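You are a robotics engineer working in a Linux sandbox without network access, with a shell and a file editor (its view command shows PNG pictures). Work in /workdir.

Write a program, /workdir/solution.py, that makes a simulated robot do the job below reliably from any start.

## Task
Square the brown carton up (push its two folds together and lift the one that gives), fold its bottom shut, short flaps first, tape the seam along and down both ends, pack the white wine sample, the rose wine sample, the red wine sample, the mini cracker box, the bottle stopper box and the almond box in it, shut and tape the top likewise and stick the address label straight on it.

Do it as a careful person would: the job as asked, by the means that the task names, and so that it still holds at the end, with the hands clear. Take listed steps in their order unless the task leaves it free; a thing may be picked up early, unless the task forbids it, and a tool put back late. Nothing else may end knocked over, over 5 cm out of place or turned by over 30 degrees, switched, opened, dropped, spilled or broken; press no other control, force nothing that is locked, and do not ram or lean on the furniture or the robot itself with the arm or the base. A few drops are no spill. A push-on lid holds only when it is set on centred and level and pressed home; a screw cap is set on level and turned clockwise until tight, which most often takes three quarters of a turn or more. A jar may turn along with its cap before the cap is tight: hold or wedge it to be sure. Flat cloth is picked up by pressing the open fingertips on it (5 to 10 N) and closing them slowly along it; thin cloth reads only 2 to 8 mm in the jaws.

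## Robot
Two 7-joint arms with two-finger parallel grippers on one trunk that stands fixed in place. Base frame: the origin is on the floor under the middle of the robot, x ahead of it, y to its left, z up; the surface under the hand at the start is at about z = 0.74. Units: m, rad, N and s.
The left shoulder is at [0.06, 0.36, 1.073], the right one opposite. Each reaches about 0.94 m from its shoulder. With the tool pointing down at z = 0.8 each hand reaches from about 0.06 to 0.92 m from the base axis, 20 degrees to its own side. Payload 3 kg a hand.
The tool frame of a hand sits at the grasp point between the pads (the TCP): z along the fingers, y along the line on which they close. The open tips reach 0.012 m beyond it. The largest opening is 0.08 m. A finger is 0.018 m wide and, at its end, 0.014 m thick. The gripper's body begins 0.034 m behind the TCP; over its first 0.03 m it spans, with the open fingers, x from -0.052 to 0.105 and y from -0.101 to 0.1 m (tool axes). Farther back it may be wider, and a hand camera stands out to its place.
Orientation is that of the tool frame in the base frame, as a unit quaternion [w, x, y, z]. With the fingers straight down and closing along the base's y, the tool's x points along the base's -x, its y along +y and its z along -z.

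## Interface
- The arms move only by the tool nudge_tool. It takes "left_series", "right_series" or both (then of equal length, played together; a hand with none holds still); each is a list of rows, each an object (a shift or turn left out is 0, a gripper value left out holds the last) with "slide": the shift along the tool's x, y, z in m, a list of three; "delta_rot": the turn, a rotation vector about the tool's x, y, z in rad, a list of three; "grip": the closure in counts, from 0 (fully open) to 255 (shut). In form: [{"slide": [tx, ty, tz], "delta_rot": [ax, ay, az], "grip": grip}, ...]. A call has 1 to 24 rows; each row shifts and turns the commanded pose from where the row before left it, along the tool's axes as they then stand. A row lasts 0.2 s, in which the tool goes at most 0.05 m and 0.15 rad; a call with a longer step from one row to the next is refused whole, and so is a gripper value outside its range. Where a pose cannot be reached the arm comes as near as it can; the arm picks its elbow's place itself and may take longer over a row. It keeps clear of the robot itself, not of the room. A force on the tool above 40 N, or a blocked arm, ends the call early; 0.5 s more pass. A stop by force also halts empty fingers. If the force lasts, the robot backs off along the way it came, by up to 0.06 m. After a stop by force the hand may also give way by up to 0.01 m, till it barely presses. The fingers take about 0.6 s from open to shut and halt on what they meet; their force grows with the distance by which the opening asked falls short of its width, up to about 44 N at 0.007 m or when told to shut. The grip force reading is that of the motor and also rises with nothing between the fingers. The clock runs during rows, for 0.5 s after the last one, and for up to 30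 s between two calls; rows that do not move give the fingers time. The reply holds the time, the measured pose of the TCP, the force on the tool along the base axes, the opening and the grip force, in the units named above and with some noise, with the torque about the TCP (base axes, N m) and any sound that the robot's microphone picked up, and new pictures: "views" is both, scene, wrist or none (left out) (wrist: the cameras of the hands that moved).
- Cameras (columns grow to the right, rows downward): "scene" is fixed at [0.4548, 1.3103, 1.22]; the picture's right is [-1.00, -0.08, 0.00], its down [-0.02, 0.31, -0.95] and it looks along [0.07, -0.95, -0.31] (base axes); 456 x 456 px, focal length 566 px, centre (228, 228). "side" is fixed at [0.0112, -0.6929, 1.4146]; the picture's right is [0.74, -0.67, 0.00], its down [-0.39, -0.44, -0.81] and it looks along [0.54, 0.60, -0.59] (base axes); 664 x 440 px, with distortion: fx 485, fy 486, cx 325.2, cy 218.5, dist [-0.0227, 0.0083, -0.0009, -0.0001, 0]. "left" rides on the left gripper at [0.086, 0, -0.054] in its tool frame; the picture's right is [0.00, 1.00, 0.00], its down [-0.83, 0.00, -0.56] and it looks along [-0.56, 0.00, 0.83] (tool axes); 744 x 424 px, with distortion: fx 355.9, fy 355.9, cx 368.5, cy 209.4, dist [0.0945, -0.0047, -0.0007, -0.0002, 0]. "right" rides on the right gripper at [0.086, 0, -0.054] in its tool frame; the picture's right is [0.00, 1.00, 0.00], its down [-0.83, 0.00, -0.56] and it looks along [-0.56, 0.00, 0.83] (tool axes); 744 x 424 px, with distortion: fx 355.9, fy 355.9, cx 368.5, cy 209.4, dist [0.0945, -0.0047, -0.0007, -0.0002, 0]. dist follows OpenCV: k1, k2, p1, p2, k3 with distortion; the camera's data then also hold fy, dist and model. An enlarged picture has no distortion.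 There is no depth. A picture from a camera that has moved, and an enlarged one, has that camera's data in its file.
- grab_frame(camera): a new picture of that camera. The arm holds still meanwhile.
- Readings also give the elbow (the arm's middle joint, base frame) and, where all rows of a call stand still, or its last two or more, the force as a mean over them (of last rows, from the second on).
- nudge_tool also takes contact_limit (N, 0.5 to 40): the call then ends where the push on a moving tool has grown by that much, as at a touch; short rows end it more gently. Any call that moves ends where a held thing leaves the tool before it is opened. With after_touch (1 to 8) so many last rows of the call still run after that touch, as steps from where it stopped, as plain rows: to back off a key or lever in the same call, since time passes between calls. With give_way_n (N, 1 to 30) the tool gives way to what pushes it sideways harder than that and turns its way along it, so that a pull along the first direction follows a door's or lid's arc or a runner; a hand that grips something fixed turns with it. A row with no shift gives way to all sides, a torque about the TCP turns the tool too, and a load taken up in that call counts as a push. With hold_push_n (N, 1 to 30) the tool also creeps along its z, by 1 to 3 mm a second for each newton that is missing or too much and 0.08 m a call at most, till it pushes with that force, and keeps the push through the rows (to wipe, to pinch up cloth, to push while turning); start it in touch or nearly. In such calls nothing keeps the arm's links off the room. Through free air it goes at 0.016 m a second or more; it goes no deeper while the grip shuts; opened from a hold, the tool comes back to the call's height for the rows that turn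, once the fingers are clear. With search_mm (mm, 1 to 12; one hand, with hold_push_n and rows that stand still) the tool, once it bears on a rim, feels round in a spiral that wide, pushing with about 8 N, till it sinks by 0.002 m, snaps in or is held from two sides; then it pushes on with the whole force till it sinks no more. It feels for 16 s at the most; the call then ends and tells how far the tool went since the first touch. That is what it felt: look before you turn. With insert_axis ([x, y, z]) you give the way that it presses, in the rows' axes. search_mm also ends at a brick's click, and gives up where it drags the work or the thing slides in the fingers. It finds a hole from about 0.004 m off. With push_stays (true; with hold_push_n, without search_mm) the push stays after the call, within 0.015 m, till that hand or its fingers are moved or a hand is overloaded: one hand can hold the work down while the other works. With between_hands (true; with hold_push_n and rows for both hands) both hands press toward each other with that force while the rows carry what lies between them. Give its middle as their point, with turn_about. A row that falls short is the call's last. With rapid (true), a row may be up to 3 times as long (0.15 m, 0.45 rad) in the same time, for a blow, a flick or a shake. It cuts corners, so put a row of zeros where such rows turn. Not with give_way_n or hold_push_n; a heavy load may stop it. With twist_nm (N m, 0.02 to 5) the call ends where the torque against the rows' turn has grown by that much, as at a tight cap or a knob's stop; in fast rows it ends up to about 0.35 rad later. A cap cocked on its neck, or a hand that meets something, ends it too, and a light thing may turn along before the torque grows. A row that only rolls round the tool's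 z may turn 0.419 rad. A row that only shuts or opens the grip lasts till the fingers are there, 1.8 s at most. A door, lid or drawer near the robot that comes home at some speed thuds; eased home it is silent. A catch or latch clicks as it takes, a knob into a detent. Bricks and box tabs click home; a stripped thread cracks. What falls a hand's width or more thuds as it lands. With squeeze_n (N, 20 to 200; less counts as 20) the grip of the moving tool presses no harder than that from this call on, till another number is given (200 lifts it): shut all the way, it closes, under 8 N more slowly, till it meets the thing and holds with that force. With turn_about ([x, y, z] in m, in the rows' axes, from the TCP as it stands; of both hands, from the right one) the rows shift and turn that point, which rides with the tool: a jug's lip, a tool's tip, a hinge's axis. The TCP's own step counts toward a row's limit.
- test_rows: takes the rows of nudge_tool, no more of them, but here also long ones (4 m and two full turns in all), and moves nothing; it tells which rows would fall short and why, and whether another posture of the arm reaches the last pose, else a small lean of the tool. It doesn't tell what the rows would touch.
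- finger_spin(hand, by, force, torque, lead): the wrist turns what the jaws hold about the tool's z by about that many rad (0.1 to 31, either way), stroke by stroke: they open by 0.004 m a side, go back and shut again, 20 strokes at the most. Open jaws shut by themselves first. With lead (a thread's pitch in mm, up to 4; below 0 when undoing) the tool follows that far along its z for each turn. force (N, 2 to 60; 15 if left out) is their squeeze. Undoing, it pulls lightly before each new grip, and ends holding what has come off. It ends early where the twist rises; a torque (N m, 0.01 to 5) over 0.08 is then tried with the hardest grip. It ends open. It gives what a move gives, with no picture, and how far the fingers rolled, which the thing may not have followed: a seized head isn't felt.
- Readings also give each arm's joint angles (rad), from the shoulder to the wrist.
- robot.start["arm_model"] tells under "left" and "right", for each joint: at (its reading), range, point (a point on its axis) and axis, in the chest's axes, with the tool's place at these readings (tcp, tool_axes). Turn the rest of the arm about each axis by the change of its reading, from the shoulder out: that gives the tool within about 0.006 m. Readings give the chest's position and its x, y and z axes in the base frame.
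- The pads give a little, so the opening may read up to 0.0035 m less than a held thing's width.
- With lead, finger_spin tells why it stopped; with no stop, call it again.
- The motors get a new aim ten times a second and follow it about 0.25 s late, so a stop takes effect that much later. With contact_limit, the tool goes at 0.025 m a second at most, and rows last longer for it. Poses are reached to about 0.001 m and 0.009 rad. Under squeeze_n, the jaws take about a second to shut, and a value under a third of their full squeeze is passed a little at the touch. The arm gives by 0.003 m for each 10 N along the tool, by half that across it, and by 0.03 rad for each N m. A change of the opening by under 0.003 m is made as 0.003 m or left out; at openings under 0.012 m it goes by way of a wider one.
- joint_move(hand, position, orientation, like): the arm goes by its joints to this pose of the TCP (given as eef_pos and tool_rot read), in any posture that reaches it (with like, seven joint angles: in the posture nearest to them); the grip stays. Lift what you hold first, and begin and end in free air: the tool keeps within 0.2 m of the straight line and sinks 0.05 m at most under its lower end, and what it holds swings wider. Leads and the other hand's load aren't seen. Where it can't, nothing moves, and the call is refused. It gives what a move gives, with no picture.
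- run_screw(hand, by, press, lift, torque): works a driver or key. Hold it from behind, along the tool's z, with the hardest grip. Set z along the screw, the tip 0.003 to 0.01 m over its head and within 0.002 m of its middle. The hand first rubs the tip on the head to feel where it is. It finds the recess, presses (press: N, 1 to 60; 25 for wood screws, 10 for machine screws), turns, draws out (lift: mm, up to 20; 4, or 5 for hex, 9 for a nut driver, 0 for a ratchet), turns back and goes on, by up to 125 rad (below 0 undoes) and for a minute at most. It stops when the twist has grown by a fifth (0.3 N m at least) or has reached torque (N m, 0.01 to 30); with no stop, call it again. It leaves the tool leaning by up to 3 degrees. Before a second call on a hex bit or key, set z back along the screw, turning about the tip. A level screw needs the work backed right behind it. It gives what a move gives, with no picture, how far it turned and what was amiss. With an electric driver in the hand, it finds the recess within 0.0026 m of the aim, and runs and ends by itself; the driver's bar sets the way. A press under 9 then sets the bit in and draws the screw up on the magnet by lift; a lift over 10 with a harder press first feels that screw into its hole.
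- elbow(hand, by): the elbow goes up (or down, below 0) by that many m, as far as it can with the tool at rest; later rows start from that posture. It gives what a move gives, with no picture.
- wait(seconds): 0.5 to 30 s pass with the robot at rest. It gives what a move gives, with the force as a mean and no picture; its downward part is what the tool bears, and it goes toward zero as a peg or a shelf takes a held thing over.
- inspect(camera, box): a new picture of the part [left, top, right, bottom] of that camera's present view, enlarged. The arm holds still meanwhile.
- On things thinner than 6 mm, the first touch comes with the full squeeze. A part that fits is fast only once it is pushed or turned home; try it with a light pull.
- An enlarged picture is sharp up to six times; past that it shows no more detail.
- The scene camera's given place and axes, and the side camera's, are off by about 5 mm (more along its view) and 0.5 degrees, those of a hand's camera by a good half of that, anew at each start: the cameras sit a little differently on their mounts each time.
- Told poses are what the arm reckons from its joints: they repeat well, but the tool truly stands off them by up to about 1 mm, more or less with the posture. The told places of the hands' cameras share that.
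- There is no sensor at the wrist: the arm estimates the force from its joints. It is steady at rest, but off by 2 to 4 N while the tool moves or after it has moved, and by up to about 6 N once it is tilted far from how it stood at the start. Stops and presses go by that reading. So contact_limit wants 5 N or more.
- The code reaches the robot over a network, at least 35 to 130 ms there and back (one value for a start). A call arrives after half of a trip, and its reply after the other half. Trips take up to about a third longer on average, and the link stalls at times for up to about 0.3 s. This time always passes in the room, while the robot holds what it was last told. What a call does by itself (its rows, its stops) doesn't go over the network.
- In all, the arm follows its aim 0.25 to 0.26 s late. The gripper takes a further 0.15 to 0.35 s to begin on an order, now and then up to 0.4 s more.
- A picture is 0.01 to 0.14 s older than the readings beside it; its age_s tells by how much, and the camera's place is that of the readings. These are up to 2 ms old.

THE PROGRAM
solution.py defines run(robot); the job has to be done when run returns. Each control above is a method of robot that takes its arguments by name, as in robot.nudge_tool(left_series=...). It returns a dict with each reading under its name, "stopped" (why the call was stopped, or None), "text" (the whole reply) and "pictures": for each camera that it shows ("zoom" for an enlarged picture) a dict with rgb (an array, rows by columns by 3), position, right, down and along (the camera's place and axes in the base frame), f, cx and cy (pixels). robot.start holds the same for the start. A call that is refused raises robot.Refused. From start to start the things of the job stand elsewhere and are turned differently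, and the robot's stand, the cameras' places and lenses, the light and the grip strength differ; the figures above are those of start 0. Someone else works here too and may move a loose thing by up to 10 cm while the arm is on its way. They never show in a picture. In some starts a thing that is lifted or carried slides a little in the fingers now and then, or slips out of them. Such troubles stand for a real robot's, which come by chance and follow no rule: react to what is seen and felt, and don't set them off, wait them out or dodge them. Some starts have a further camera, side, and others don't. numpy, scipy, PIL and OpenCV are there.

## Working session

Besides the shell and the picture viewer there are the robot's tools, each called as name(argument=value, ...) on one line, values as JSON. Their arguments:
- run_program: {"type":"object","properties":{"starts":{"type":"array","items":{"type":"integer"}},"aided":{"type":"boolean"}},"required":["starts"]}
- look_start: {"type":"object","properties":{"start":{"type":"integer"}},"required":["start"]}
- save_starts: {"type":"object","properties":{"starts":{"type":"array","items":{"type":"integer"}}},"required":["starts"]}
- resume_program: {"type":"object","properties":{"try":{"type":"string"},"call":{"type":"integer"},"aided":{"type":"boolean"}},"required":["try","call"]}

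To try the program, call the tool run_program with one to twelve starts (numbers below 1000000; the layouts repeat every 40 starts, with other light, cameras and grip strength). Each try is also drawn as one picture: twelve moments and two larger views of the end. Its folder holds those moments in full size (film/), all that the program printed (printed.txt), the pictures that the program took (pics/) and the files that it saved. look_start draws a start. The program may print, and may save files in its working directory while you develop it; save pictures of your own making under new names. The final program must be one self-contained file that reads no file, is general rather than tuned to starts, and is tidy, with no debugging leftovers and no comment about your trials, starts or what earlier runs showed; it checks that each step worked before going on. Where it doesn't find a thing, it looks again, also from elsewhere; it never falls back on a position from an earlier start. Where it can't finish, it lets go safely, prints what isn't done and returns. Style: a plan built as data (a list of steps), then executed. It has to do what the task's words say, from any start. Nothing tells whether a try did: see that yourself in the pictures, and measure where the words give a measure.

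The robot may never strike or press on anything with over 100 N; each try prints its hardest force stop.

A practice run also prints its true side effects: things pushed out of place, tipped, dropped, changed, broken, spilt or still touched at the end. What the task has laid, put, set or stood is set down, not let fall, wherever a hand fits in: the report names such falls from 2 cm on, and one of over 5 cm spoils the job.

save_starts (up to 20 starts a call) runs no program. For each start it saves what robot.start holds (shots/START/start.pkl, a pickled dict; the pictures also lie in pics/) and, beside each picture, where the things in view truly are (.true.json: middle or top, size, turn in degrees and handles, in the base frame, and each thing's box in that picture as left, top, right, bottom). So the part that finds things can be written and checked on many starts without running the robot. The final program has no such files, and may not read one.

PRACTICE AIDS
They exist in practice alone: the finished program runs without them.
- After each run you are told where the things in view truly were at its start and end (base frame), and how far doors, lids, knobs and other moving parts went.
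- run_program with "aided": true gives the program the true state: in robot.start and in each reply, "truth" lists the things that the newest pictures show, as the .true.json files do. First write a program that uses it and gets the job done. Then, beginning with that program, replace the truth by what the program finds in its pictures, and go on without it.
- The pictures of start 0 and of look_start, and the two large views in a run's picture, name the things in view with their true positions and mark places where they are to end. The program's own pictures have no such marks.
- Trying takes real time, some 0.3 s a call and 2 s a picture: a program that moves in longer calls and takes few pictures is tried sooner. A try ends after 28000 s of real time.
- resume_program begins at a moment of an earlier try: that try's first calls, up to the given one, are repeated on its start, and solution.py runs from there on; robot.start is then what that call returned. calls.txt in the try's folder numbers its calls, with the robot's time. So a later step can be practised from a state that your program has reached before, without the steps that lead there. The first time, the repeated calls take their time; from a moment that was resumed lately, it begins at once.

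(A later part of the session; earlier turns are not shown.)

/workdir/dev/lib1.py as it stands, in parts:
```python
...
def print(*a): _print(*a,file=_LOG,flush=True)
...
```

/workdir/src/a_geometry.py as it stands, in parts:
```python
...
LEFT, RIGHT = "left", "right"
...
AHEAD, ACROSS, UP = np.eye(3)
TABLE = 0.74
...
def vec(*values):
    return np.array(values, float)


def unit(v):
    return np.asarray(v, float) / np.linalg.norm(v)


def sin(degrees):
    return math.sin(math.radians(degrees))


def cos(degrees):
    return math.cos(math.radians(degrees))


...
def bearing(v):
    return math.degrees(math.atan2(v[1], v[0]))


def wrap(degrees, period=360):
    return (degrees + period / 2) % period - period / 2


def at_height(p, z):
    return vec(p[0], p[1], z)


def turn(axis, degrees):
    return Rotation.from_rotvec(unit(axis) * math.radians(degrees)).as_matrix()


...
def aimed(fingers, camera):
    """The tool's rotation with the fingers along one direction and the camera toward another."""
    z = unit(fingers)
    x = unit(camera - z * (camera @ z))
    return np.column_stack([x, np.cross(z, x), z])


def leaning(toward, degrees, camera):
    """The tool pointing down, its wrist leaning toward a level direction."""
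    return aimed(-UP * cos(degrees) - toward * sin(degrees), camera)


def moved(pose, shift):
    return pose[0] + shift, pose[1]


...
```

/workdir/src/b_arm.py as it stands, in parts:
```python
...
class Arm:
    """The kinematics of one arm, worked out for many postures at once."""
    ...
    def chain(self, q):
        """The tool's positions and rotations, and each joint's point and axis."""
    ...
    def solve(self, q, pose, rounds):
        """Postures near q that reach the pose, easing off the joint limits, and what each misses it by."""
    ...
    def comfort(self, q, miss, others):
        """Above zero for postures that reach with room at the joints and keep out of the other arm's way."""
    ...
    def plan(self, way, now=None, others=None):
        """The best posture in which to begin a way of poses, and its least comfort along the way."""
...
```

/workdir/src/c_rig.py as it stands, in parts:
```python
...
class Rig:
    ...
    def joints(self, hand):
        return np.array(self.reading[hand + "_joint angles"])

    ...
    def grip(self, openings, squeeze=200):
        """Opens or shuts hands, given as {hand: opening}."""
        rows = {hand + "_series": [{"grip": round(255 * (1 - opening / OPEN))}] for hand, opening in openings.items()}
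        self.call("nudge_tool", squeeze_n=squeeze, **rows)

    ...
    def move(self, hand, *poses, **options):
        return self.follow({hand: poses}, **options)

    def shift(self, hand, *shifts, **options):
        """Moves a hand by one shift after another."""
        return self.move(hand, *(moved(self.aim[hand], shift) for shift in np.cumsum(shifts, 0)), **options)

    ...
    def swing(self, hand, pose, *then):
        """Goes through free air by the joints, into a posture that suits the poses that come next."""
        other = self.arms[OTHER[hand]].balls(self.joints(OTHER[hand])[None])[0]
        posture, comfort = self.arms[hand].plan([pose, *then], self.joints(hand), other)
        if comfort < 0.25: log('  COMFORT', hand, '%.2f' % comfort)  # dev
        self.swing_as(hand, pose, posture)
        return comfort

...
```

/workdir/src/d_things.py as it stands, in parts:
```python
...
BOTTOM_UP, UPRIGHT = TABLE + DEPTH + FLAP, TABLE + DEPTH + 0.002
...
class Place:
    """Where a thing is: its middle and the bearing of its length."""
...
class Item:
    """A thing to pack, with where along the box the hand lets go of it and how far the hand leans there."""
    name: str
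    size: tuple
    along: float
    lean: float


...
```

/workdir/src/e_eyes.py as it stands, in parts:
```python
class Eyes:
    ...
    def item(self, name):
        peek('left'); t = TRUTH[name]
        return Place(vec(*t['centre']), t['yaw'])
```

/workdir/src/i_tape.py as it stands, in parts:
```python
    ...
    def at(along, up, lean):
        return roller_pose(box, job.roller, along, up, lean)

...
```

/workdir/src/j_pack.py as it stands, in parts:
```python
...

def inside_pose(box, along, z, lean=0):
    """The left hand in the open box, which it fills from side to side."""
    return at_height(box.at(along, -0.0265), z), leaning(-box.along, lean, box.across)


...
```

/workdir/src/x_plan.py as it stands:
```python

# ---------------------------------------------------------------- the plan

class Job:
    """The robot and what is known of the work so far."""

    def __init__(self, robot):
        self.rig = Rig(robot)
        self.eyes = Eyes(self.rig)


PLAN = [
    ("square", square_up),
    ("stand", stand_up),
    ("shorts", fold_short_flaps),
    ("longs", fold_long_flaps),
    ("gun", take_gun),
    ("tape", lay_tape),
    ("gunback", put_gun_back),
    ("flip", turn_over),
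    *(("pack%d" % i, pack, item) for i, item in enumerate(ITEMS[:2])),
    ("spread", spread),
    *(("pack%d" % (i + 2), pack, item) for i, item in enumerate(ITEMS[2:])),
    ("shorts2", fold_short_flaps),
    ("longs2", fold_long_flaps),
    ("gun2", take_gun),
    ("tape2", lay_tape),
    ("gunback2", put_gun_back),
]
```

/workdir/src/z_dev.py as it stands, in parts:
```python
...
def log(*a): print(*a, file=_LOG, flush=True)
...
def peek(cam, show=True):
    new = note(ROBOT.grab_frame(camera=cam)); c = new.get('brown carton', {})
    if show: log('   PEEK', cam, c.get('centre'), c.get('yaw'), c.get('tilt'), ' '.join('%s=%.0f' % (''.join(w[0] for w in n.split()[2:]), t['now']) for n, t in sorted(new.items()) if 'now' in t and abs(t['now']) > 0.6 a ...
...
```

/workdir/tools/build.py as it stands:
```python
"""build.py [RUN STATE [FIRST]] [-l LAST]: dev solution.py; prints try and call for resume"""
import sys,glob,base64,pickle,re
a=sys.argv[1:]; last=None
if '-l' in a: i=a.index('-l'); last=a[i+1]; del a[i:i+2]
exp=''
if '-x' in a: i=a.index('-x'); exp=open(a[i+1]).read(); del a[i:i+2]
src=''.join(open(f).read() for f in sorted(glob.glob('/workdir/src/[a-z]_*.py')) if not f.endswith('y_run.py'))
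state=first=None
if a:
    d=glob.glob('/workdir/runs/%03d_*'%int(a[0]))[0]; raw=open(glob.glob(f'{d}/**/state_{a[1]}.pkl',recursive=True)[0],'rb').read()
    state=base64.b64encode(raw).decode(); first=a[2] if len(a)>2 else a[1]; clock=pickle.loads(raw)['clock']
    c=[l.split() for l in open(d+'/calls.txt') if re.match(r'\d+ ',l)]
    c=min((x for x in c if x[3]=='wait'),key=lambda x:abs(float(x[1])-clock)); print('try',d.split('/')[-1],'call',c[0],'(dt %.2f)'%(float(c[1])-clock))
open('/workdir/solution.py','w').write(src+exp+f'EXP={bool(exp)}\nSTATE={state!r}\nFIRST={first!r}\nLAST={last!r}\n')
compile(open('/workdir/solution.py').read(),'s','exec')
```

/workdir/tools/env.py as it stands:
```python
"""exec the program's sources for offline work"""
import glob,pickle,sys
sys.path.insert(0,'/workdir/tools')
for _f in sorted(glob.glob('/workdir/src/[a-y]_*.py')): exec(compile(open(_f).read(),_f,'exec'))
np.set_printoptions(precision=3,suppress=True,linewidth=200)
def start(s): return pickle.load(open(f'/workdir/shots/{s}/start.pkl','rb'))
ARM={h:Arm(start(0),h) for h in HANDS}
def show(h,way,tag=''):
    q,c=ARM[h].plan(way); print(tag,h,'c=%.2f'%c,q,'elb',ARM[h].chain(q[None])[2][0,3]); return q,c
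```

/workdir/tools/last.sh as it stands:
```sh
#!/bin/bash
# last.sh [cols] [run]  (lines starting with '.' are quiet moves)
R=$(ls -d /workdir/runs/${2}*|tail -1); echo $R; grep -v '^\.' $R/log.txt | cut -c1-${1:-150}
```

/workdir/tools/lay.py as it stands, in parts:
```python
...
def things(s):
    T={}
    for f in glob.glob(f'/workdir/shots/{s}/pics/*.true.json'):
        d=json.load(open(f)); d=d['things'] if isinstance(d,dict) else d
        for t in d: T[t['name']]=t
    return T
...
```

```bash
cd /workdir && cat > /tmp/t.py <<'E'
exec(open('/workdir/tools/env.py').read())
import json
R='/workdir/runs/044_start8/'; out=pickle.load(open(R+'out.pkl','rb')); fs=sorted(glob.glob(R+'pics/*zoom*.png')); print(fs)
A=Arm(start(8),RIGHT); ims=[]
for (q,(p,M)),f in zip(out,fs):
    c=json.load(open(f[:-4]+'.json')); im=cv2.imread(f); k=640/im.shape[1]; im=cv2.resize(im,None,fx=k,fy=k)
    def pr(P):
        d=P-np.array(c['position']); z=d@c['along']; return (int(k*(c['cx']+c['f']*(d@c['right'])/z)),int(k*(c['cy']+c['f']*(d@c['down'])/z))),k*c['f']/z
    _,_,pts,ax=A.chain(q[None]); pts=pts[0]; ax=ax[0]
    print(q,'W in tool',M.T@(pts[5]-p),M.T@(pts[4]-p),M.T@(pts[6]-p),'a6',M.T@ax[5],'a5',M.T@ax[4])
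    v=M.T@np.array(c['along']); e=0 if abs(v[1])>abs(v[0]) else 1
    for b in np.arange(0,0.31,0.02): cv2.line(im,pr(p-M[:,2]*b-M[:,e]*0.12)[0],pr(p-M[:,2]*b+M[:,e]*0.12)[0],(0,255,0) if round(b*100)%10==0 else (0,120,0),1)
    for x in np.arange(-0.12,0.121,0.02): cv2.line(im,pr(p+M[:,e]*x)[0],pr(p-M[:,2]*0.3+M[:,e]*x)[0],(0,255,0) if round(x*100)%10==0 else (0,120,0),1)
    for t in (0,0.08): u,s=pr(pts[5]+ax[5]*t); cv2.circle(im,u,int(0.05*s),(0,0,255) if t else (255,0,0),1)
    ims.append(im)
cv2.imwrite('/workdir/view/a.png',np.hstack(ims))
E
python3 /tmp/t.py
```

```text
['/workdir/runs/044_start8/pics/002_zoom.png', '/workdir/runs/044_start8/pics/005_zoom.png', '/workdir/runs/044_start8/pics/008_zoom.png']
[ 1.009 -0.274 -0.871  2.621 -0.312  0.724  0.552] W in tool [ 0.075 -0.046 -0.207] [ 0.075 -0.046 -0.207] [-0.  -0.  -0.1] a6 [0.523 0.853 0.001] a5 [-0.566  0.346  0.749]
[ 1.011 -0.278 -0.871  2.62  -0.318  0.73  -2.587] W in tool [-0.075  0.047 -0.208] [-0.075  0.047 -0.208] [-0.   0.  -0.1] a6 [-0.528 -0.849  0.   ] a5 [ 0.565 -0.351  0.746]
[-0.646 -0.267  0.838  2.62   0.3    0.73   1.674] W in tool [-0.009 -0.088 -0.207] [-0.009 -0.088 -0.207] [-0.  -0.  -0.1] a6 [ 0.995 -0.102  0.   ] a5 [0.068 0.662 0.746]
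```

View /workdir/view/a.png

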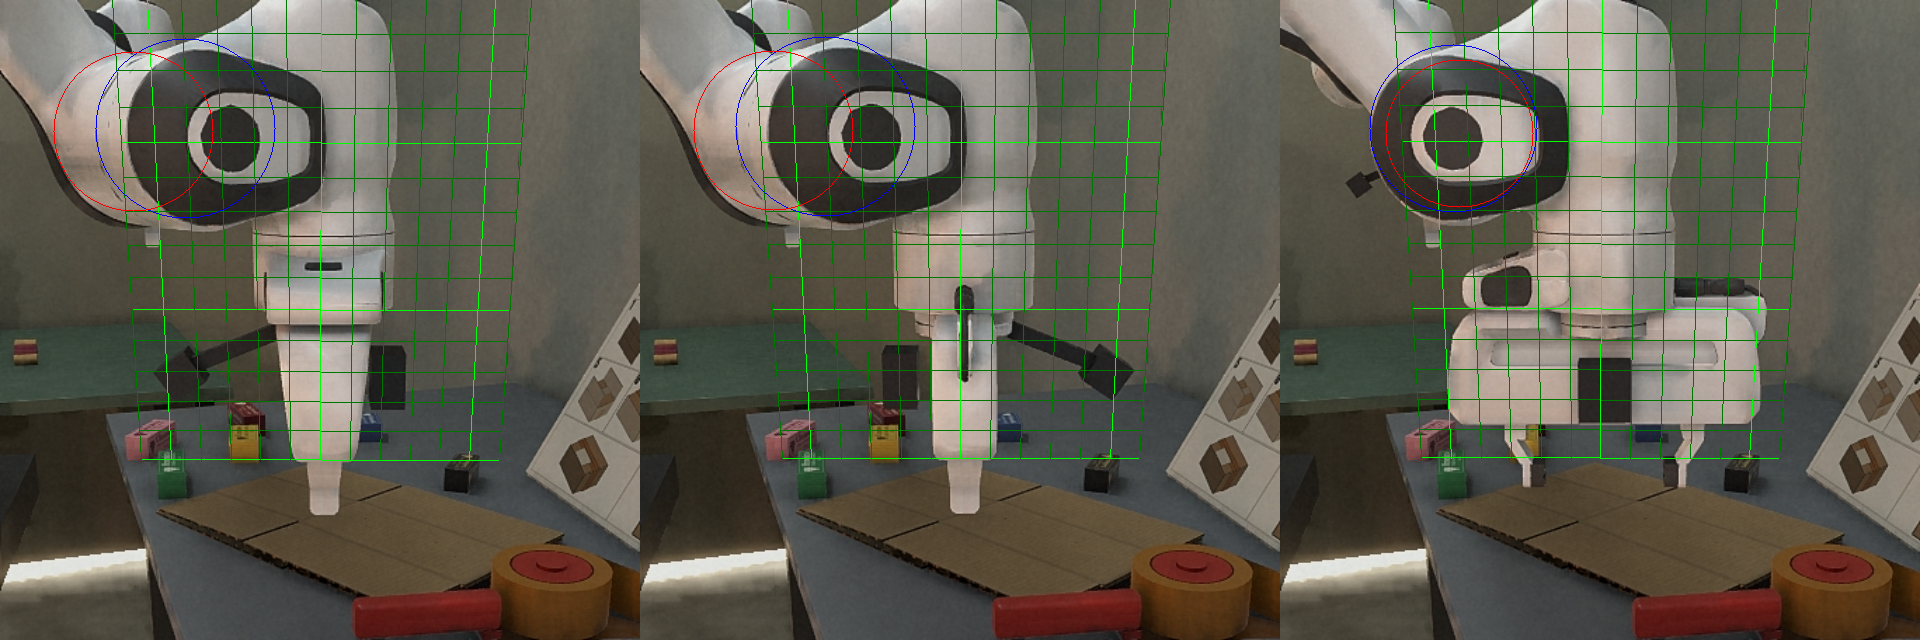

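```bash
cd /workdir
cat > /tmp/t.py <<'E'
exec(open('/workdir/tools/env.py').read())
A=ARM[LEFT]
def bulk(q):
    p,R,pts,ax=A.chain(q[None]); W=pts[0,5]; a6=ax[0,5]; z=R[0][:,2]; d=unit(W-(p[0]-0.207*z)); P=[]
    for t in np.arange(-0.045,0.126,0.005):
        r=0.051-max(0,t-0.1)*0.6-max(0,-0.03-t)*0.6
        for a in range(0,360,10): P.append(W+a6*t+r*(d*cos(a)+z*sin(a)))
    return np.array(P),d,a6
for bx,by in ((.56,.02),(.62,.1),(.5,-.1)):
  box=Place(vec(bx,by,UPRIGHT),0)
  for cam in (1,-1):
    for lean in (10,-10,0):
        pose=at_height(box.at(0.0245*np.sign(lean),-0.0265*cam),0.79),leaning(-box.along,lean,cam*box.across)
        q,miss=A.solve(A.seeds,pose,40); c=A.comfort(q,miss,None); res=[]
        for qi,ci in zip(q,c):
            if ci<0.15: continue
            P,d,a6=bulk(qi); u=np.abs((P-box.middle)@box.along); v=np.abs((P-box.middle)@box.across)
            on=((np.abs(u-0.1205)<0.006)&(v<0.09))|((np.abs(v-0.086)<0.006)&(u<0.125))
            res.append((0.79+0.929-P[on,2].min() if on.any() else 0,round(bearing(d)),round(ci,2),qi))
        res.sort(key=lambda r:r[1]); print(bx,by,'cam',cam,'lean',lean,' '.join('%d:%.0f'%(r[1],r[0]*1000) for r in res[::max(1,len(res)//12)]))
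E
python3 /tmp/t.py
```

```text
0.56 0.02 cam 1 lean 10 -179:789 100:777 105:776 109:775 114:776 118:777 124:778 131:779 143:784 149:788 159:789 167:789 171:789 175:790
0.56 0.02 cam 1 lean -10 -180:755 113:785 120:782 125:779 132:776 136:775 142:773 148:771 153:769 161:767 169:764 173:763 179:758
0.56 0.02 cam 1 lean 0 -180:767 108:773 114:773 121:773 125:773 131:773 135:773 145:773 152:773 159:773 170:773 172:773 180:767
0.56 0.02 cam -1 lean 10 -177:792 -172:793 101:780 103:780 107:782 110:784 162:789 166:789 167:790 171:790 175:791 178:791
0.56 0.02 cam -1 lean -10 -179:761 -177:760 -175:760 108:768 110:767 160:764 160:764 162:764 166:763 169:763 170:763 172:762 177:761 177:761
0.56 0.02 cam -1 lean 0 -178:773 -174:773 105:770 107:770 108:770 161:773 162:773 164:773 167:773 170:773 172:773 175:773 177:773
0.62 0.1 cam 1 lean 10 -180:788 -179:788 -168:795 109:775 111:775 115:775 123:777 127:778 134:780 142:783 153:789 166:789 175:790
0.62 0.1 cam 1 lean -10 -179:755 116:784 123:781 129:778 133:776 136:775 142:773 150:770 153:769 158:768 169:764 174:763 180:755
0.62 0.1 cam 1 lean 0 -179:767 -170:770 115:773 119:773 126:773 131:773 137:773 143:773 149:773 156:773 163:773 172:773 179:767 180:767
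0.62 0.1 cam -1 lean 10 -177:792 -175:792 -174:793 -172:793 -170:794 -164:795 -162:796 -160:796 164:789 165:789 167:790 167:790 170:790 173:790 179:791
0.62 0.1 cam -1 lean -10 -180:761 -175:760 -173:760 -171:759 -169:759 -164:758 160:764 161:764 162:764 165:763 168:763 171:762 175:762 178:761
0.62 0.1 cam -1 lean 0 -180:773 -177:773 -175:773 -172:773 -168:773 -166:773 -162:773 162:773 163:773 164:773 168:773 170:773 174:773 176:773
0.5 -0.1 cam 1 lean 10 90:774 93:775 97:776 101:777 107:775 109:775 113:776 123:777 133:779 141:783 149:788 156:789 158:789
0.5 -0.1 cam 1 lean -10 99:789 105:788 112:785 115:784 120:782 123:781 126:779 135:775 138:774 142:773 148:771 155:769 159:768 161:767
0.5 -0.1 cam 1 lean 0 95:770 100:772 105:773 110:773 115:773 118:773 121:773 131:773 136:773 143:773 147:773 155:773 159:773 163:773
0.5 -0.1 cam -1 lean 10 90:774 92:774 92:774 93:774 93:774 95:775 96:775 97:775 98:779 101:780 101:780 102:780 105:781 106:781 106:781 107:782 107:782 108:782
0.5 -0.1 cam -1 lean -10 98:774 102:770 102:770 102:770 103:770 103:770 105:769 105:769 107:768 107:768 108:768 109:767 110:767 110:768 110:768
0.5 -0.1 cam -1 lean 0 94:766 98:770 98:770 99:770 99:770 100:770 101:770 103:770 103:770 104:770 106:770 107:770 109:772 109:772 109:772 110:772 110:772
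```

```bash
cd /workdir && python3 - <<'E'
s=open('src/j_pack.py').read()
i=s.index('def inside_pose')
new='''def inside_pose(box, along, z):
    """The left hand in the open box, which it fills from side to side; it leans to get nearer to an end."""
    lean = np.interp(along, [-0.0255, -0.013, 0.008, 0.0245], [-10, 0, 0, 10])
    return at_height(box.at(along, -0.0255), z), leaning(-box.along, lean, box.across)


def pack(job, item):
    rig = job.rig
    place = job.eyes.item(item.name)
    box = job.box
    length, width, height = item.size
    over = inside_pose(box, 0, 1.0)
    grasps = [(at_height(place.middle, TABLE + height), aimed(-UP, way * place.along)) for way in (1, -1)]
    grasp = max(grasps, key=lambda g: rig.arms[LEFT].plan([moved(g, 0.15 * UP), g, (at_height(g[0], 1.0), g[1]), over])[1])
    rig.grip({LEFT: width + 0.016})
    rig.swing(LEFT, moved(grasp, 0.2 * UP), grasp, (at_height(grasp[0], 1.0), grasp[1]), over)
    rig.move(LEFT, moved(grasp, 0.03 * UP))
    rig.move(LEFT, grasp, pace=0.01)
    rig.grip({LEFT: 0}, squeeze=20)
    rig.move(LEFT, (at_height(grasp[0], 1.0), grasp[1]), over, gently=True)
    ready = 0.835 if item.along == 0 else 0.81
    rig.move(LEFT, inside_pose(box, 0, 0.88), inside_pose(box, item.along, ready), gently=True, pace=0.02)
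    rig.move(LEFT, inside_pose(box, item.along, 0.796 if item.along > 0.01 else 0.785), pace=0.002, touch=6)
    log(rig.joints(LEFT), rig.pose(LEFT)[0])  # dev
    rig.grip({LEFT: width + 0.01})
    rig.shift(LEFT, 0.025 * UP, pace=0.01)

    def show():  # dev
        peek('left')  # dev
        for i in ITEMS[:ITEMS.index(item) + 1]:  # dev
            t = TRUTH[i.name]; c = vec(*t['centre']) - box.middle; log('    ', i.name, np.round([c @ box.along, c @ box.across, t['centre'][2]], 3), wrap(t['yaw'] - box.yaw - 90, 180), t['tilt'])  # dev

    show()  # dev
    if item.shove:
        side = np.sign(item.along)
        rig.grip({LEFT: 0})
        rig.move(LEFT, inside_pose(box, -0.016 * side, 0.805), pace=0.02)
        rig.move(LEFT, inside_pose(box, -0.016 * side, 0.787), pace=0.002, touch=6)
        rig.move(LEFT, inside_pose(box, 0.008 * side, 0.779), pace=0.004)
        rig.grip({LEFT: 2 * (item.shove - 0.022)})
        rig.shift(LEFT, 0.03 * UP - 0.004 * side * box.along, pace=0.01)
        show()  # dev
    rig.move(LEFT, inside_pose(box, 0, 0.88), over, pace=0.03)
    job.box = job.eyes.box(box)
'''
open('src/j_pack.py','w').write(s[:i]+new)
s=open('src/d_things.py').read()
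i=s.index('    """A thing to pack')
s=s[:i]+'''    """A thing to pack: where along the box the hand lets go of it, and how far from the middle it is then shoved."""
    name: str
    size: tuple
    along: float
    shove: float


ITEMS = [
    Item("white wine sample", (0.1, 0.036, 0.036), 0.0245, 0.062),
    Item("rose wine sample", (0.1, 0.036, 0.036), -0.0255, 0.062),
    Item("red wine sample", (0.1, 0.036, 0.036), 0.0245, 0.043),
    Item("mini cracker box", (0.085, 0.042, 0.034), -0.0255, 0.038),
    Item("bottle stopper box", (0.072, 0.032, 0.032), 0.002, 0),
    Item("almond box", (0.068, 0.042, 0.03), 0.0, 0),
]
'''
open('src/d_things.py','w').write(s)
s=open('src/x_plan.py').read()
s=s.replace('''    *(("pack%d" % i, pack, item) for i, item in enumerate(ITEMS[:2])),
    ("spread", spread),
    *(("pack%d" % (i + 2), pack, item) for i, item in enumerate(ITEMS[2:])),
''','''    *(("pack%d" % i, pack, item) for i, item in enumerate(ITEMS)),
''')
open('src/x_plan.py','w').write(s)
E
python3 tools/build.py 43 pack0 -l shorts2
```

```text
try 043_start7 call 162 (dt 0.00)
```

resume_program(try="043_start7", call=162, aided=true)

```text
start 7: the program ran to its end; ended at 340 s after 28 calls; force stops 0; side effects: none; picture: runs/045_start7/film.png
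truly, at the start (base frame, m): brown carton middle [0.593, 0.024, 0.742], turned -100.0 degrees; white wine sample middle [0.623, 0.329, 0.758], turned -35.0 degrees; brown carton inside top [0.549, 0.032, 0.828], turned -100.0 degrees; rose wine sample middle [0.821, -0.024, 0.758], turned 86.0 degrees; red wine sample middle [0.719, 0.226, 0.758], turned 1.0 degrees; mini cracker box middle [0.539, 0.413, 0.757], turned 88.0 degrees; bottle stopper box middle [0.423, 0.128, 0.756], turned 70.0 degrees; almond box middle [0.734, 0.352, 0.755], turned 167.0 degrees; address label middle [0.539, -0.576, 0.815], turned -90.0 degrees; brown carton back wall middle [0.563, -0.143, 0.752], turned to 178.0 degrees (shut 90.0, open 0.0); brown carton right wall middle [0.557, -0.178, 0.745], turned to 2.0 degrees (shut 90.0, open 0.0); brown carton back bottom flap middle [0.471, -0.126, 0.752], turned to 0.0 degrees (shut 90.0, open 0.0); brown carton right bottom flap middle [0.468, -0.161, 0.745], turned to -0.0 degrees (shut 90.0, open 0.0); brown carton back top flap middle [0.655, -0.16, 0.752], turned to 0.0 degrees (shut 90.0, open 0.0); brown carton right top flap middle [0.645, -0.193, 0.745], turned to -0.0 degrees (shut 90.0, open 0.0); brown carton left bottom flap middle [0.511, 0.075, 0.749], turned to 0.0 degrees (shut 90.0, open 0.0)
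truly, at the end (base frame, m): brown carton middle [0.581, 0.107, 0.792], turned 1.0 degrees; white wine sample middle [0.639, -0.005, 0.765], turned 90.0 degrees; brown carton inside top [0.582, 0.02, 0.748], turned 1.0 degrees; rose wine sample middle [0.821, -0.024, 0.758], turned 86.0 degrees; red wine sample middle [0.719, 0.226, 0.758], turned 1.0 degrees; mini cracker box middle [0.539, 0.413, 0.757], turned 88.0 degrees; bottle stopper box middle [0.423, 0.13, 0.756], turned 71.0 degrees; almond box middle [0.734, 0.352, 0.755], turned 167.0 degrees; address label middle [0.539, -0.576, 0.815], turned -90.0 degrees; brown carton back top flap middle [0.584, -0.066, 0.886], turned to 0.8 degrees (shut 90.0, open 0.0); brown carton left top flap middle [0.46, 0.018, 0.882], turned to -1.5 degrees (shut 90.0, open 0.0); brown carton front top flap middle [0.581, 0.106, 0.886], turned to 0.7 degrees (shut 90.0, open 0.0); brown carton right top flap middle [0.705, 0.021, 0.882], turned to 0.0 degrees (shut 90.0, open 0.0); brown carton back wall middle [0.584, -0.067, 0.792], turned to 90.3 degrees (shut 90.0, open 0.0); brown carton left wall middle [0.461, 0.018, 0.792], turned to 89.7 degrees (shut 90.0, open 0.0); brown carton right wall middle [0.705, 0.021, 0.792], turned to 89.7 degrees (shut 90.0, open 0.0)
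truly, parts that move: brown carton back wall turns from 90 (shut) to 0 (open) degrees: 178 at the start, 90.3 to 178 on the way, 90.3 at the end; brown carton right wall turns from 90 (shut) to 0 (open) degrees: 2 at the start, 2 to 89.7 on the way, 89.7 at the end; brown carton back bottom flap turns from 90 (shut) to 0 (open) degrees: 0 at the start, 0 to 90.2 on the way, 90.2 at the end; brown carton right bottom flap turns from 90 (shut) to 0 (open) degrees: -0 at the start, -0 to 90 on the way, 89.9 at the end; brown carton back top flap turns from 90 (shut) to 0 (open) degrees: 0 at the start, 0 to 0.9 on the way, 0.8 at the end; brown carton right top flap turns from 90 (shut) to 0 (open) degrees: -0 at the start, -0 to -0 on the way, 0 at the end; brown carton left bottom flap turns from 90 (shut) to 0 (open) degrees: 0 at the start, 0 to 90 on the way, 89.9 at the end; brown carton front bottom flap turns from 90 (shut) to 0 (open) degrees: 90.3 at the start, 90.2 to 90.3 on the way, 90.2 at the end
```

```bash
cd /workdir && tools/last.sh | grep -v PEEK
```

```text
/workdir/runs/045_start7
== pack0
 305.1 l [0.622 0.329 0.976] jm [-1.21  0.65  1.39  2.08 -0.75  1.06 -3.19] 
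[ 0.072  0.759  0.553  1.892 -0.892  0.586 -0.347] [ 0.5867 -0.0057  0.7956]
     white wine sample [ 0.028 -0.026  0.764] 0.0 9
     white wine sample [ 0.077 -0.025  0.765] 0.0 0
BOX [0.5825 0.02   0.843 ] 0.6
== pack1
  COMFORT left -5.22
TROUBLE joint_move was refused: it found no way there; nothing moved @['pack:727', 'swing:305', 'swing_as:310', '_logged:806', 'call:219']
```

```bash
cd /workdir && cat > /tmp/t.py <<'E'
exec(open('/workdir/tools/env.py').read())
import lay
for s in range(30):
    T=lay.things(s)
    for i in ITEMS:
        t=T.get(i.name)
        if not t: print(s,'missing',i.name); continue
        c=vec(*t['centre']); d=c[:2]-[0.06,0.36]; r=np.linalg.norm(d)
        if r>0.755 or r<0.3: print(s,i.name[:8],c[:2],'L %.3f R %.3f'%(r,np.linalg.norm(c[:2]-[0.06,-0.36])),'angle to radial %.0f'%abs(wrap(t['yaw']-bearing(d),180)))
E
python3 /tmp/t.py
```

```text
0 red wine [0.795 0.149] L 0.765 R 0.894 angle to radial 82
2 mini cra [0.817 0.355] L 0.757 R 1.041 angle to radial 18
2 bottle s [0.897 0.231] L 0.847 R 1.025 angle to radial 40
2 almond b [0.844 0.14 ] L 0.814 R 0.930 angle to radial 89
4 red wine [0.823 0.133] L 0.796 R 0.908 angle to radial 30
5 red wine [0.872 0.068] L 0.863 R 0.918 angle to radial 50
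5 bottle s [0.814 0.17 ] L 0.778 R 0.922 angle to radial 2
6 rose win [ 0.735 -0.094] L 0.813 R 0.726 angle to radial 52
6 red wine [0.808 0.113] L 0.788 R 0.885 angle to radial 1
6 almond b [0.82  0.248] L 0.768 R 0.973 angle to radial 21
7 rose win [ 0.821 -0.024] L 0.852 R 0.832 angle to radial 67
9 rose win [0.321 0.309] L 0.266 R 0.718 angle to radial 66
10 red wine [0.835 0.215] L 0.788 R 0.965 angle to radial 70
10 almond b [0.839 0.38 ] L 0.779 R 1.074 angle to radial 2
13 bottle s [0.831 0.04 ] L 0.835 R 0.869 angle to radial 71
15 rose win [0.807 0.249] L 0.755 R 0.964 angle to radial 43
16 mini cra [0.34  0.404] L 0.283 R 0.814 angle to radial 72
18 rose win [0.797 0.03 ] L 0.808 R 0.834 angle to radial 12
18 almond b [0.855 0.271] L 0.800 R 1.015 angle to radial 48
20 red wine [0.888 0.209] L 0.842 R 1.005 angle to radial 23
21 red wine [0.856 0.233] L 0.806 R 0.993 angle to radial 30
21 mini cra [0.846 0.516] L 0.801 R 1.177 angle to radial 23
25 rose win [0.849 0.259] L 0.795 R 1.003 angle to radial 2
25 red wine [ 0.805 -0.175] L 0.917 R 0.768 angle to radial 20
25 almond b [0.839 0.16 ] L 0.804 R 0.937 angle to radial 11
26 red wine [0.821 0.036] L 0.827 R 0.858 angle to radial 88
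27 red wine [ 0.851 -0.031] L 0.882 R 0.857 angle to radial 58
27 almond b [0.789 0.146] L 0.760 R 0.887 angle to radial 30
```

```bash
cd /workdir && python3 - <<'E'
s=open('src/j_pack.py').read()
i=s.index('    grasps = [(at_height'); j=s.index('    rig.grip({LEFT: width + 0.016})')
s=s[:i]+'''    toward = unit(at_height(rig.arms[LEFT].points[1] - place.middle, 0))
    for lean in (0, 10, 20, 30):
        grasps = []
        for way in (1, -1):
            rotation = turn(np.cross(UP, toward), lean) @ aimed(-UP, way * place.along)
            grasps.append((at_height(place.middle, TABLE + height - 0.012 * abs(rotation[2, 1])), rotation))
        lifted = lambda g: (at_height(g[0] + 0.06 * toward, 1.0), g[1])
        scores = [rig.arms[LEFT].plan([moved(g, 0.15 * UP), g, lifted(g), over])[1] for g in grasps]
        if max(scores) > 0.1:
            break
    grasp = grasps[np.argmax(scores)]
    log('lean', lean, scores)
'''+s[j:]
s=s.replace("grasp, (at_height(grasp[0], 1.0), grasp[1]), over)","grasp, lifted(grasp), over)").replace("rig.move(LEFT, (at_height(grasp[0], 1.0), grasp[1]), over, gently","rig.move(LEFT, moved(grasp, 0.05 * UP), lifted(grasp), over, gently").replace("width + 0.016","width + 0.024")
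s=s.replace('''        rig.move(LEFT, inside_pose(box, 0.008 * side, 0.779), pace=0.004)
        rig.grip({LEFT: 2 * (item.shove - 0.022)})
''','''        rig.move(LEFT, inside_pose(box, 0, 0.779), pace=0.004)
        rig.grip({LEFT: 2 * (item.shove - 0.022)})
        show(); job.eyes.box(box)
        rig.move(LEFT, inside_pose(box, 0.008 * side, 0.779), pace=0.004)
        show(); job.eyes.box(box)
        if item is ITEMS[1]:
            rig.move(LEFT, inside_pose(box, -0.008 * side, 0.779), pace=0.004)
            rig.move(LEFT, inside_pose(box, 0.004 * side, 0.779), pace=0.004)
''')
open('src/j_pack.py','w').write(s)
E
python3 tools/build.py 45 pack1 -l shorts2
```

```text
try 045_start7 call 187 (dt 0.00)
```

resume_program(try="045_start7", call=187, aided=true)

```text
start 7: the program ran to its end; ended at 345 s after 5 calls; force stops 0; side effects: none; picture: runs/046_start7/film.png
truly, at the start (base frame, m): brown carton middle [0.593, 0.024, 0.742], turned -100.0 degrees; white wine sample middle [0.623, 0.329, 0.758], turned -35.0 degrees; brown carton inside top [0.549, 0.032, 0.828], turned -100.0 degrees; rose wine sample middle [0.821, -0.024, 0.758], turned 86.0 degrees; red wine sample middle [0.719, 0.226, 0.758], turned 1.0 degrees; mini cracker box middle [0.539, 0.413, 0.757], turned 88.0 degrees; bottle stopper box middle [0.423, 0.128, 0.756], turned 70.0 degrees; almond box middle [0.734, 0.352, 0.755], turned 167.0 degrees; address label middle [0.539, -0.576, 0.815], turned -90.0 degrees; brown carton back wall middle [0.563, -0.143, 0.752], turned to 178.0 degrees (shut 90.0, open 0.0); brown carton right wall middle [0.557, -0.178, 0.745], turned to 2.0 degrees (shut 90.0, open 0.0); brown carton back bottom flap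 middle [0.471, -0.126, 0.752], turned to 0.0 degrees (shut 90.0, open 0.0); brown carton right bottom flap middle [0.468, -0.161, 0.745], turned to -0.0 degrees (shut 90.0, open 0.0); brown carton back top flap middle [0.655, -0.16, 0.752], turned to 0.0 degrees (shut 90.0, open 0.0); brown carton right top flap middle [0.645, -0.193, 0.745], turned to -0.0 degrees (shut 90.0, open 0.0); brown carton left bottom flap middle [0.511, 0.075, 0.749], turned to 0.0 degrees (shut 90.0, open 0.0)
truly, at the end (base frame, m): brown carton middle [0.567, 0.107, 0.792], turned 0.0 degrees; white wine sample middle [0.623, -0.006, 0.765], turned 90.0 degrees; brown carton inside top [0.566, 0.02, 0.748], turned 0.0 degrees; rose wine sample middle [0.821, -0.024, 0.758], turned 86.0 degrees; red wine sample middle [0.719, 0.226, 0.758], turned 1.0 degrees; mini cracker box middle [0.539, 0.413, 0.757], turned 88.0 degrees; bottle stopper box middle [0.423, 0.13, 0.756], turned 71.0 degrees; almond box middle [0.734, 0.352, 0.755], turned 167.0 degrees; address label middle [0.539, -0.576, 0.815], turned -90.0 degrees; brown carton right wall middle [0.689, 0.02, 0.792], turned to 89.7 degrees (shut 90.0, open 0.0); carton leaflet middle [0.973, -0.072, 0.873], turned -92.0 degrees; brown carton right top flap middle [0.688, 0.02, 0.882], turned to 1.5 degrees (shut 90.0, open 0.0); brown carton right bottom flap middle [0.645, 0.02, 0.746], turned to 89.9 degrees (shut 90.0, open 0.0); brown carton back wall middle [0.567, -0.067, 0.792], turned to 90.3 degrees (shut 90.0, open 0.0); brown carton back bottom flap middle [0.567, -0.024, 0.742], turned to 90.2 degrees (shut 90.0, open 0.0); brown carton back top flap middle [0.567, -0.066, 0.886], turned to 0.8 degrees (shut 90.0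, open 0.0)
truly, parts that move: brown carton back wall turns from 90 (shut) to 0 (open) degrees: 178 at the start, 90.3 to 178 on the way, 90.3 at the end; brown carton right wall turns from 90 (shut) to 0 (open) degrees: 2 at the start, 2 to 89.7 on the way, 89.7 at the end; brown carton back bottom flap turns from 90 (shut) to 0 (open) degrees: 0 at the start, 0 to 90.2 on the way, 90.2 at the end; brown carton right bottom flap turns from 90 (shut) to 0 (open) degrees: -0 at the start, -0 to 89.9 on the way, 89.9 at the end; brown carton back top flap turns from 90 (shut) to 0 (open) degrees: 0 at the start, 0 to 0.8 on the way, 0.8 at the end; brown carton right top flap turns from 90 (shut) to 0 (open) degrees: -0 at the start, -0 to 1.5 on the way, 1.5 at the end; brown carton left bottom flap turns from 90 (shut) to 0 (open) degrees: 0 at the start, 0 to 89.9 on the way, 89.9 at the end; brown carton front top flap turns from 90 (shut) to 0 (open) degrees: 1.1 at the start, 1.1 to 1.1 on the way, 1.1 at the end
```

```bash
cd /workdir && tools/last.sh | grep -v PEEK
```

```text
/workdir/runs/046_start7
== pack1
lean 20 [np.float64(0.37475052319325086), np.float64(0.3000519901516061)]
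 343.4 l [ 0.821 -0.024  0.972] jm [ 0.38  0.99  0.16  0.91 -0.16  0.9  -1.12] 
 345.1 l [ 0.821 -0.024  0.808] e [0 0 6] 0.01 F [-2 -1 -1] w0.059  row 4 (left hand): the arm was blocked (hand on something o
TROUBLE stopped in row 4 (left hand): the arm was blocked (hand on something outside); the commanded pose is now the measured one @['pack:738', 'move:
```

```bash
cd /workdir
python3 tools/build.py -l shorts2
```

```text
(no output)
```

run_program(starts=[3], aided=true)

```text
start 3: the program ran to its end; ended at 177 s after 100 calls; force stops 0; side effects: none; picture: runs/047_start3/film.png
truly, at the start (base frame, m): brown carton middle [0.574, 0.198, 0.742], turned -85.0 degrees; white wine sample middle [0.407, 0.44, 0.758], turned -103.0 degrees; brown carton inside top [0.529, 0.195, 0.828], turned -85.0 degrees; rose wine sample middle [0.773, 0.521, 0.758], turned 79.0 degrees; red wine sample middle [0.584, 0.409, 0.758], turned 122.0 degrees; mini cracker box middle [0.739, 0.39, 0.757], turned 109.0 degrees; bottle stopper box middle [0.624, 0.545, 0.756], turned -175.0 degrees; almond box middle [0.81, 0.28, 0.755], turned -96.0 degrees; address label middle [0.654, -0.342, 0.815], turned -85.0 degrees; brown carton back bottom flap middle [0.494, 0.021, 0.752], turned to 0.0 degrees (shut 90.0, open 0.0); brown carton right bottom flap middle [0.501, -0.013, 0.745], turned to -0.0 degrees (shut 90.0, open 0.0); brown carton back wall middle [0.588, 0.029, 0.752], turned to 178.0 degrees (shut 90.0, open 0.0); brown carton front bottom flap middle [0.48, 0.191, 0.742], turned to 0.0 degrees (shut 90.0, open 0.0); brown carton back top flap middle [0.681, 0.037, 0.752], turned to 0.0 degrees (shut 90.0, open 0.0); brown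 carton left bottom flap middle [0.481, 0.226, 0.749], turned to 0.0 degrees (shut 90.0, open 0.0); brown carton left wall middle [0.571, 0.233, 0.749], turned to 2.0 degrees (shut 90.0, open 0.0)
truly, at the end (base frame, m): brown carton middle [0.539, 0.085, 0.876], turned 179.0 degrees; white wine sample middle [0.407, 0.44, 0.758], turned -103.0 degrees; rose wine sample middle [0.773, 0.521, 0.758], turned 79.0 degrees; red wine sample middle [0.584, 0.409, 0.758], turned 122.0 degrees; mini cracker box middle [0.739, 0.39, 0.757], turned 109.0 degrees; bottle stopper box middle [0.624, 0.545, 0.756], turned -175.0 degrees; almond box middle [0.81, 0.28, 0.755], turned -96.0 degrees; address label middle [0.654, -0.342, 0.815], turned -85.0 degrees; brown carton front bottom flap middle [0.539, 0.052, 0.956], turned to 48.9 degrees (shut 90.0, open 0.0); brown carton back bottom flap middle [0.535, -0.055, 0.954], turned to 51.2 degrees (shut 90.0, open 0.0); brown carton left bottom flap middle [0.615, -0.003, 0.925], turned to 87.7 degrees (shut 90.0, open 0.0); brown carton right bottom flap middle [0.458, -0.001, 0.925], turned to 87.8 degrees (shut 90.0, open 0.0); brown carton back wall middle [0.534, -0.089, 0.876], turned to 90.6 degrees (shut 90.0, open 0.0); brown carton left wall middle [0.658, -0.005, 0.876], turned to 89.4 degrees (shut 90.0, open 0.0); red tape gun middle [0.801, -0.146, 0.79], turned -169.0 degrees; label feeder middle [0.68, -0.34, 0.777], turned -85.0 degrees
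truly, parts that move: brown carton back bottom flap turns from 90 (shut) to 0 (open) degrees: 0 at the start, -2.8 to 90.3 on the way, 51.2 at the end; brown carton right bottom flap turns from 90 (shut) to 0 (open) degrees: -0 at the start, -0 to 120.5 on the way, 87.8 at the end; brown carton back wall turns from 90 (shut) to 0 (open) degrees: 178 at the start, 45 to 178 on the way, 90.6 at the end; brown carton front bottom flap turns from 90 (shut) to 0 (open) degrees: 0 at the start, -1.5 to 90.3 on the way, 48.9 at the end; brown carton back top flap turns from 90 (shut) to 0 (open) degrees: 0 at the start, 0 to 1.4 on the way, 1.4 at the end; brown carton left bottom flap turns from 90 (shut) to 0 (open) degrees: 0 at the start, 0 to 120.8 on the way, 87.7 at the end; brown carton left wall turns from 90 (shut) to 0 (open) degrees: 2 at the start, 2 to 135 on the way, 89.4 at the end; brown carton left top flap turns from 90 (shut) to 0 (open) degrees: 0 at the start, 0 to 0 on the way, 0 at the end
```

```bash
cd /workdir && tools/last.sh | grep -v PEEK | tail -50
```

```text
/workdir/runs/047_start3
== square
  COMFORT right -1.63
 5.8 r [ 0.601 -0.109  0.954] jm [ 0.6   0.3  -0.15  1.99 -0.05  0.89 -1.18] 
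 8.7 l [0.562 0.332 0.953] jm [ 0.13  0.03 -0.1   2.37  0.21  0.74 -1.61] 
 15.1 r [ 0.6   -0.093  0.754] e [  3 -29   1] 0.00 F [ 0 -2 -1] w0.048  row 11 (right hand): the force on the tool changed by as mu
 16.7 l [0.562 0.338 0.753] e [0 3 0] 0.00 F [-1  8  1] w0.048  
 16.7 r [ 0.598 -0.089  0.758] e [ 0 -4 -2] 0.00 F [  2 -10  -2] w0.048  
 17.8 l [0.563 0.339 0.753] e [0 5 0] 0.00 F [-1 10  1] w0.048  
 17.8 r [ 0.598 -0.088  0.758] e [ 0 -6 -2] 0.00 F [  2 -12  -2] w0.048  
 18.9 l [0.563 0.34  0.753] e [0 6 0] 0.01 F [-2 13  0] w0.048  
 18.9 r [ 0.599 -0.086  0.758] e [ 0 -7 -2] 0.01 F [  2 -15  -1] w0.048  
 20.0 l [0.563 0.342 0.753] e [0 7 0] 0.01 F [-2 15  0] w0.048  
 20.0 r [ 0.598 -0.085  0.758] e [ 0 -9 -2] 0.01 F [  2 -19  -1] w0.048  
 22.5 l [0.562 0.34  0.753] e [0 6 0] 0.01 F [-1 13 -1] w0.048  
 22.5 r [ 0.598 -0.065  0.834] e [ 2 -6  1] 0.01 F [  2 -12   3] w0.048  
hinge [0.5842 0.0915 0.743 ] [0.5825 0.0905 0.742 ]
 46.4 l [0.42 0.46 1.14] jm [-0.62 -0.61  0.29  2.45  0.18  1.29 -0.44] 
== stand
 51.1 r [0.405 0.092 1.032] jm [ 1.12 -0.01 -0.1   2.32 -1.31  0.7   0.38] 
 68.8 r [ 0.53  -0.086  0.993] e [0 0 9] 0.00 F [-1  2  1] w0.003  row 10 (right hand): the force on the tool changed by as mu
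BOX [0.5405 0.     0.927 ] 0.0
== shorts
 77.2 r [ 0.683 -0.124  1.122] jm [ 0.39  0.35 -0.04  1.46  0.01  1.33 -1.21] 
 82.6 l [0.348 0.177 1.122] jm [-0.41 -0.99  0.74  2.53  0.6   1.48  1.55] 
BOX [ 0.5405 -0.0005  0.927 ] -1.1
== longs
 106.5 l [0.545 0.238 1.125] jm [-0.1  -0.21  0.25  2.17  0.34  1.16 -1.58] 
 115.7 l [0.543 0.088 1.025] e [0 0 5] 0.01 F [-2 -1 12] w0.080  
 118.1 l [0.542 0.041 1.01 ] e [ 0 -1  6] 0.01 F [-1 -2 13] w0.080  
 119.3 l [0.542 0.042 1.01 ] e [0 0 5] 0.00 F [-1 -1 12] w0.080  
 120.3 l [0.542 0.042 1.009] e [0 0 5] 0.00 F [ 0 -1 11] w0.080  
 122.7 l [0.542 0.042 1.009] e [0 0 4] 0.00 F [ 0 -2 10] w0.080  
 125.5 l [0.541 0.002 0.942] e [ 0 -1  3] 0.00 F [-1  1  9] w0.080  
 130.1 l [0.541 0.002 0.942] e [ 0 -1  3] 0.00 F [0 1 9] w0.080  
BOX [0.5395 0.     0.927 ] -1.1
 140.3 r [ 0.538 -0.088  1.026] e [0 1 6] 0.00 F [-5  1 14] w0.079  
 142.7 r [ 0.54  -0.039  1.01 ] e [1 1 4] 0.00 F [0 2 8] w0.079  
 145.6 r [ 0.54  -0.003  0.943] e [1 0 4] 0.00 F [-2  1  8] w0.079  
 150.3 r [ 0.54  -0.003  0.943] e [1 0 4] 0.00 F [-1  1  8] w0.079  
BOX [ 0.5365 -0.002   0.927 ] -1.1
== gun
 160.4 r [ 0.5  -0.36  1.05] jm [-0.13 -0.3   0.12  2.45  0.04  0.99 -0.03] 
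== tape
 176.7 r [ 0.709 -0.229  1.119] e [-20  -9 -25] 0.24 F [-1  0 -2] w0.000 [-0.58  0.54  0.56  1.71  1.31  1.49  0.75] row 13 (right hand): the held thi
TROUBLE stopped in row 13 (right hand): the held thing left the tool; the commanded pose is now the measured one @['lay_tape:625', 'move:289', 'follow
```

```bash
cd /workdir && tail -14 runs/047_start3/log.txt | cut -c1-160; tail -8 runs/047_start3/calls.txt | cut -c1-200
```

```text
   PEEK side [0.539, 0.085, 0.876] 179.0 90 bbf=51 fbf=49 lbf=88 rbf=88 rw=89
BOX [ 0.5365 -0.002   0.927 ] -1.1
== gun
.157.5 r [ 0.534 -0.244  1.118] e [0 0 0] 0.00 F [-1  1  0] w0.050  
 160.4 r [ 0.5  -0.36  1.05] jm [-0.13 -0.3   0.12  2.45  0.04  0.99 -0.03] 
   PEEK right [0.539, 0.085, 0.876] 179.0 90 bbf=51 fbf=49 lbf=88 rbf=88
.162.4 r [ 0.59  -0.208  0.842] e [-1  1 -1] 0.01 F [-1  1  1] w0.050  
.164.2 r [ 0.591 -0.209  0.783] e [0 0 0] 0.01 F [-1 -1 -1] w0.050  
.165.6 r [ 0.591 -0.209  0.783] e [0 0 0] 0.00 F [ 0 -2 -1] w0.022  
.171.0 r [ 0.596 -0.271  0.963] e [-1 -1 -1] 0.01 F [-1  1 -3] w0.022  
.172.8 r [ 0.596 -0.278  0.978] e [0 0 1] 0.01 F [ 0  2 -4] w0.022  
== tape
 176.7 r [ 0.709 -0.229  1.119] e [-20  -9 -25] 0.24 F [-1  0 -2] w0.000 [-0.58  0.54  0.56  1.71  1.31  1.49  0.75] row 13 (right hand): the held thing left th
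TROUBLE stopped in row 13 (right hand): the held thing left the tool; the commanded pose is now the measured one @['lay_tape:625', 'move:289', 'follow:259']
93 160.4 s grab_frame
94 162.4 s nudge_tool
95 164.2 s nudge_tool
96 165.6 s nudge_tool
97 171.0 s nudge_tool
98 172.8 s nudge_tool
99 173.8 s wait
100 176.7 s nudge_tool
```

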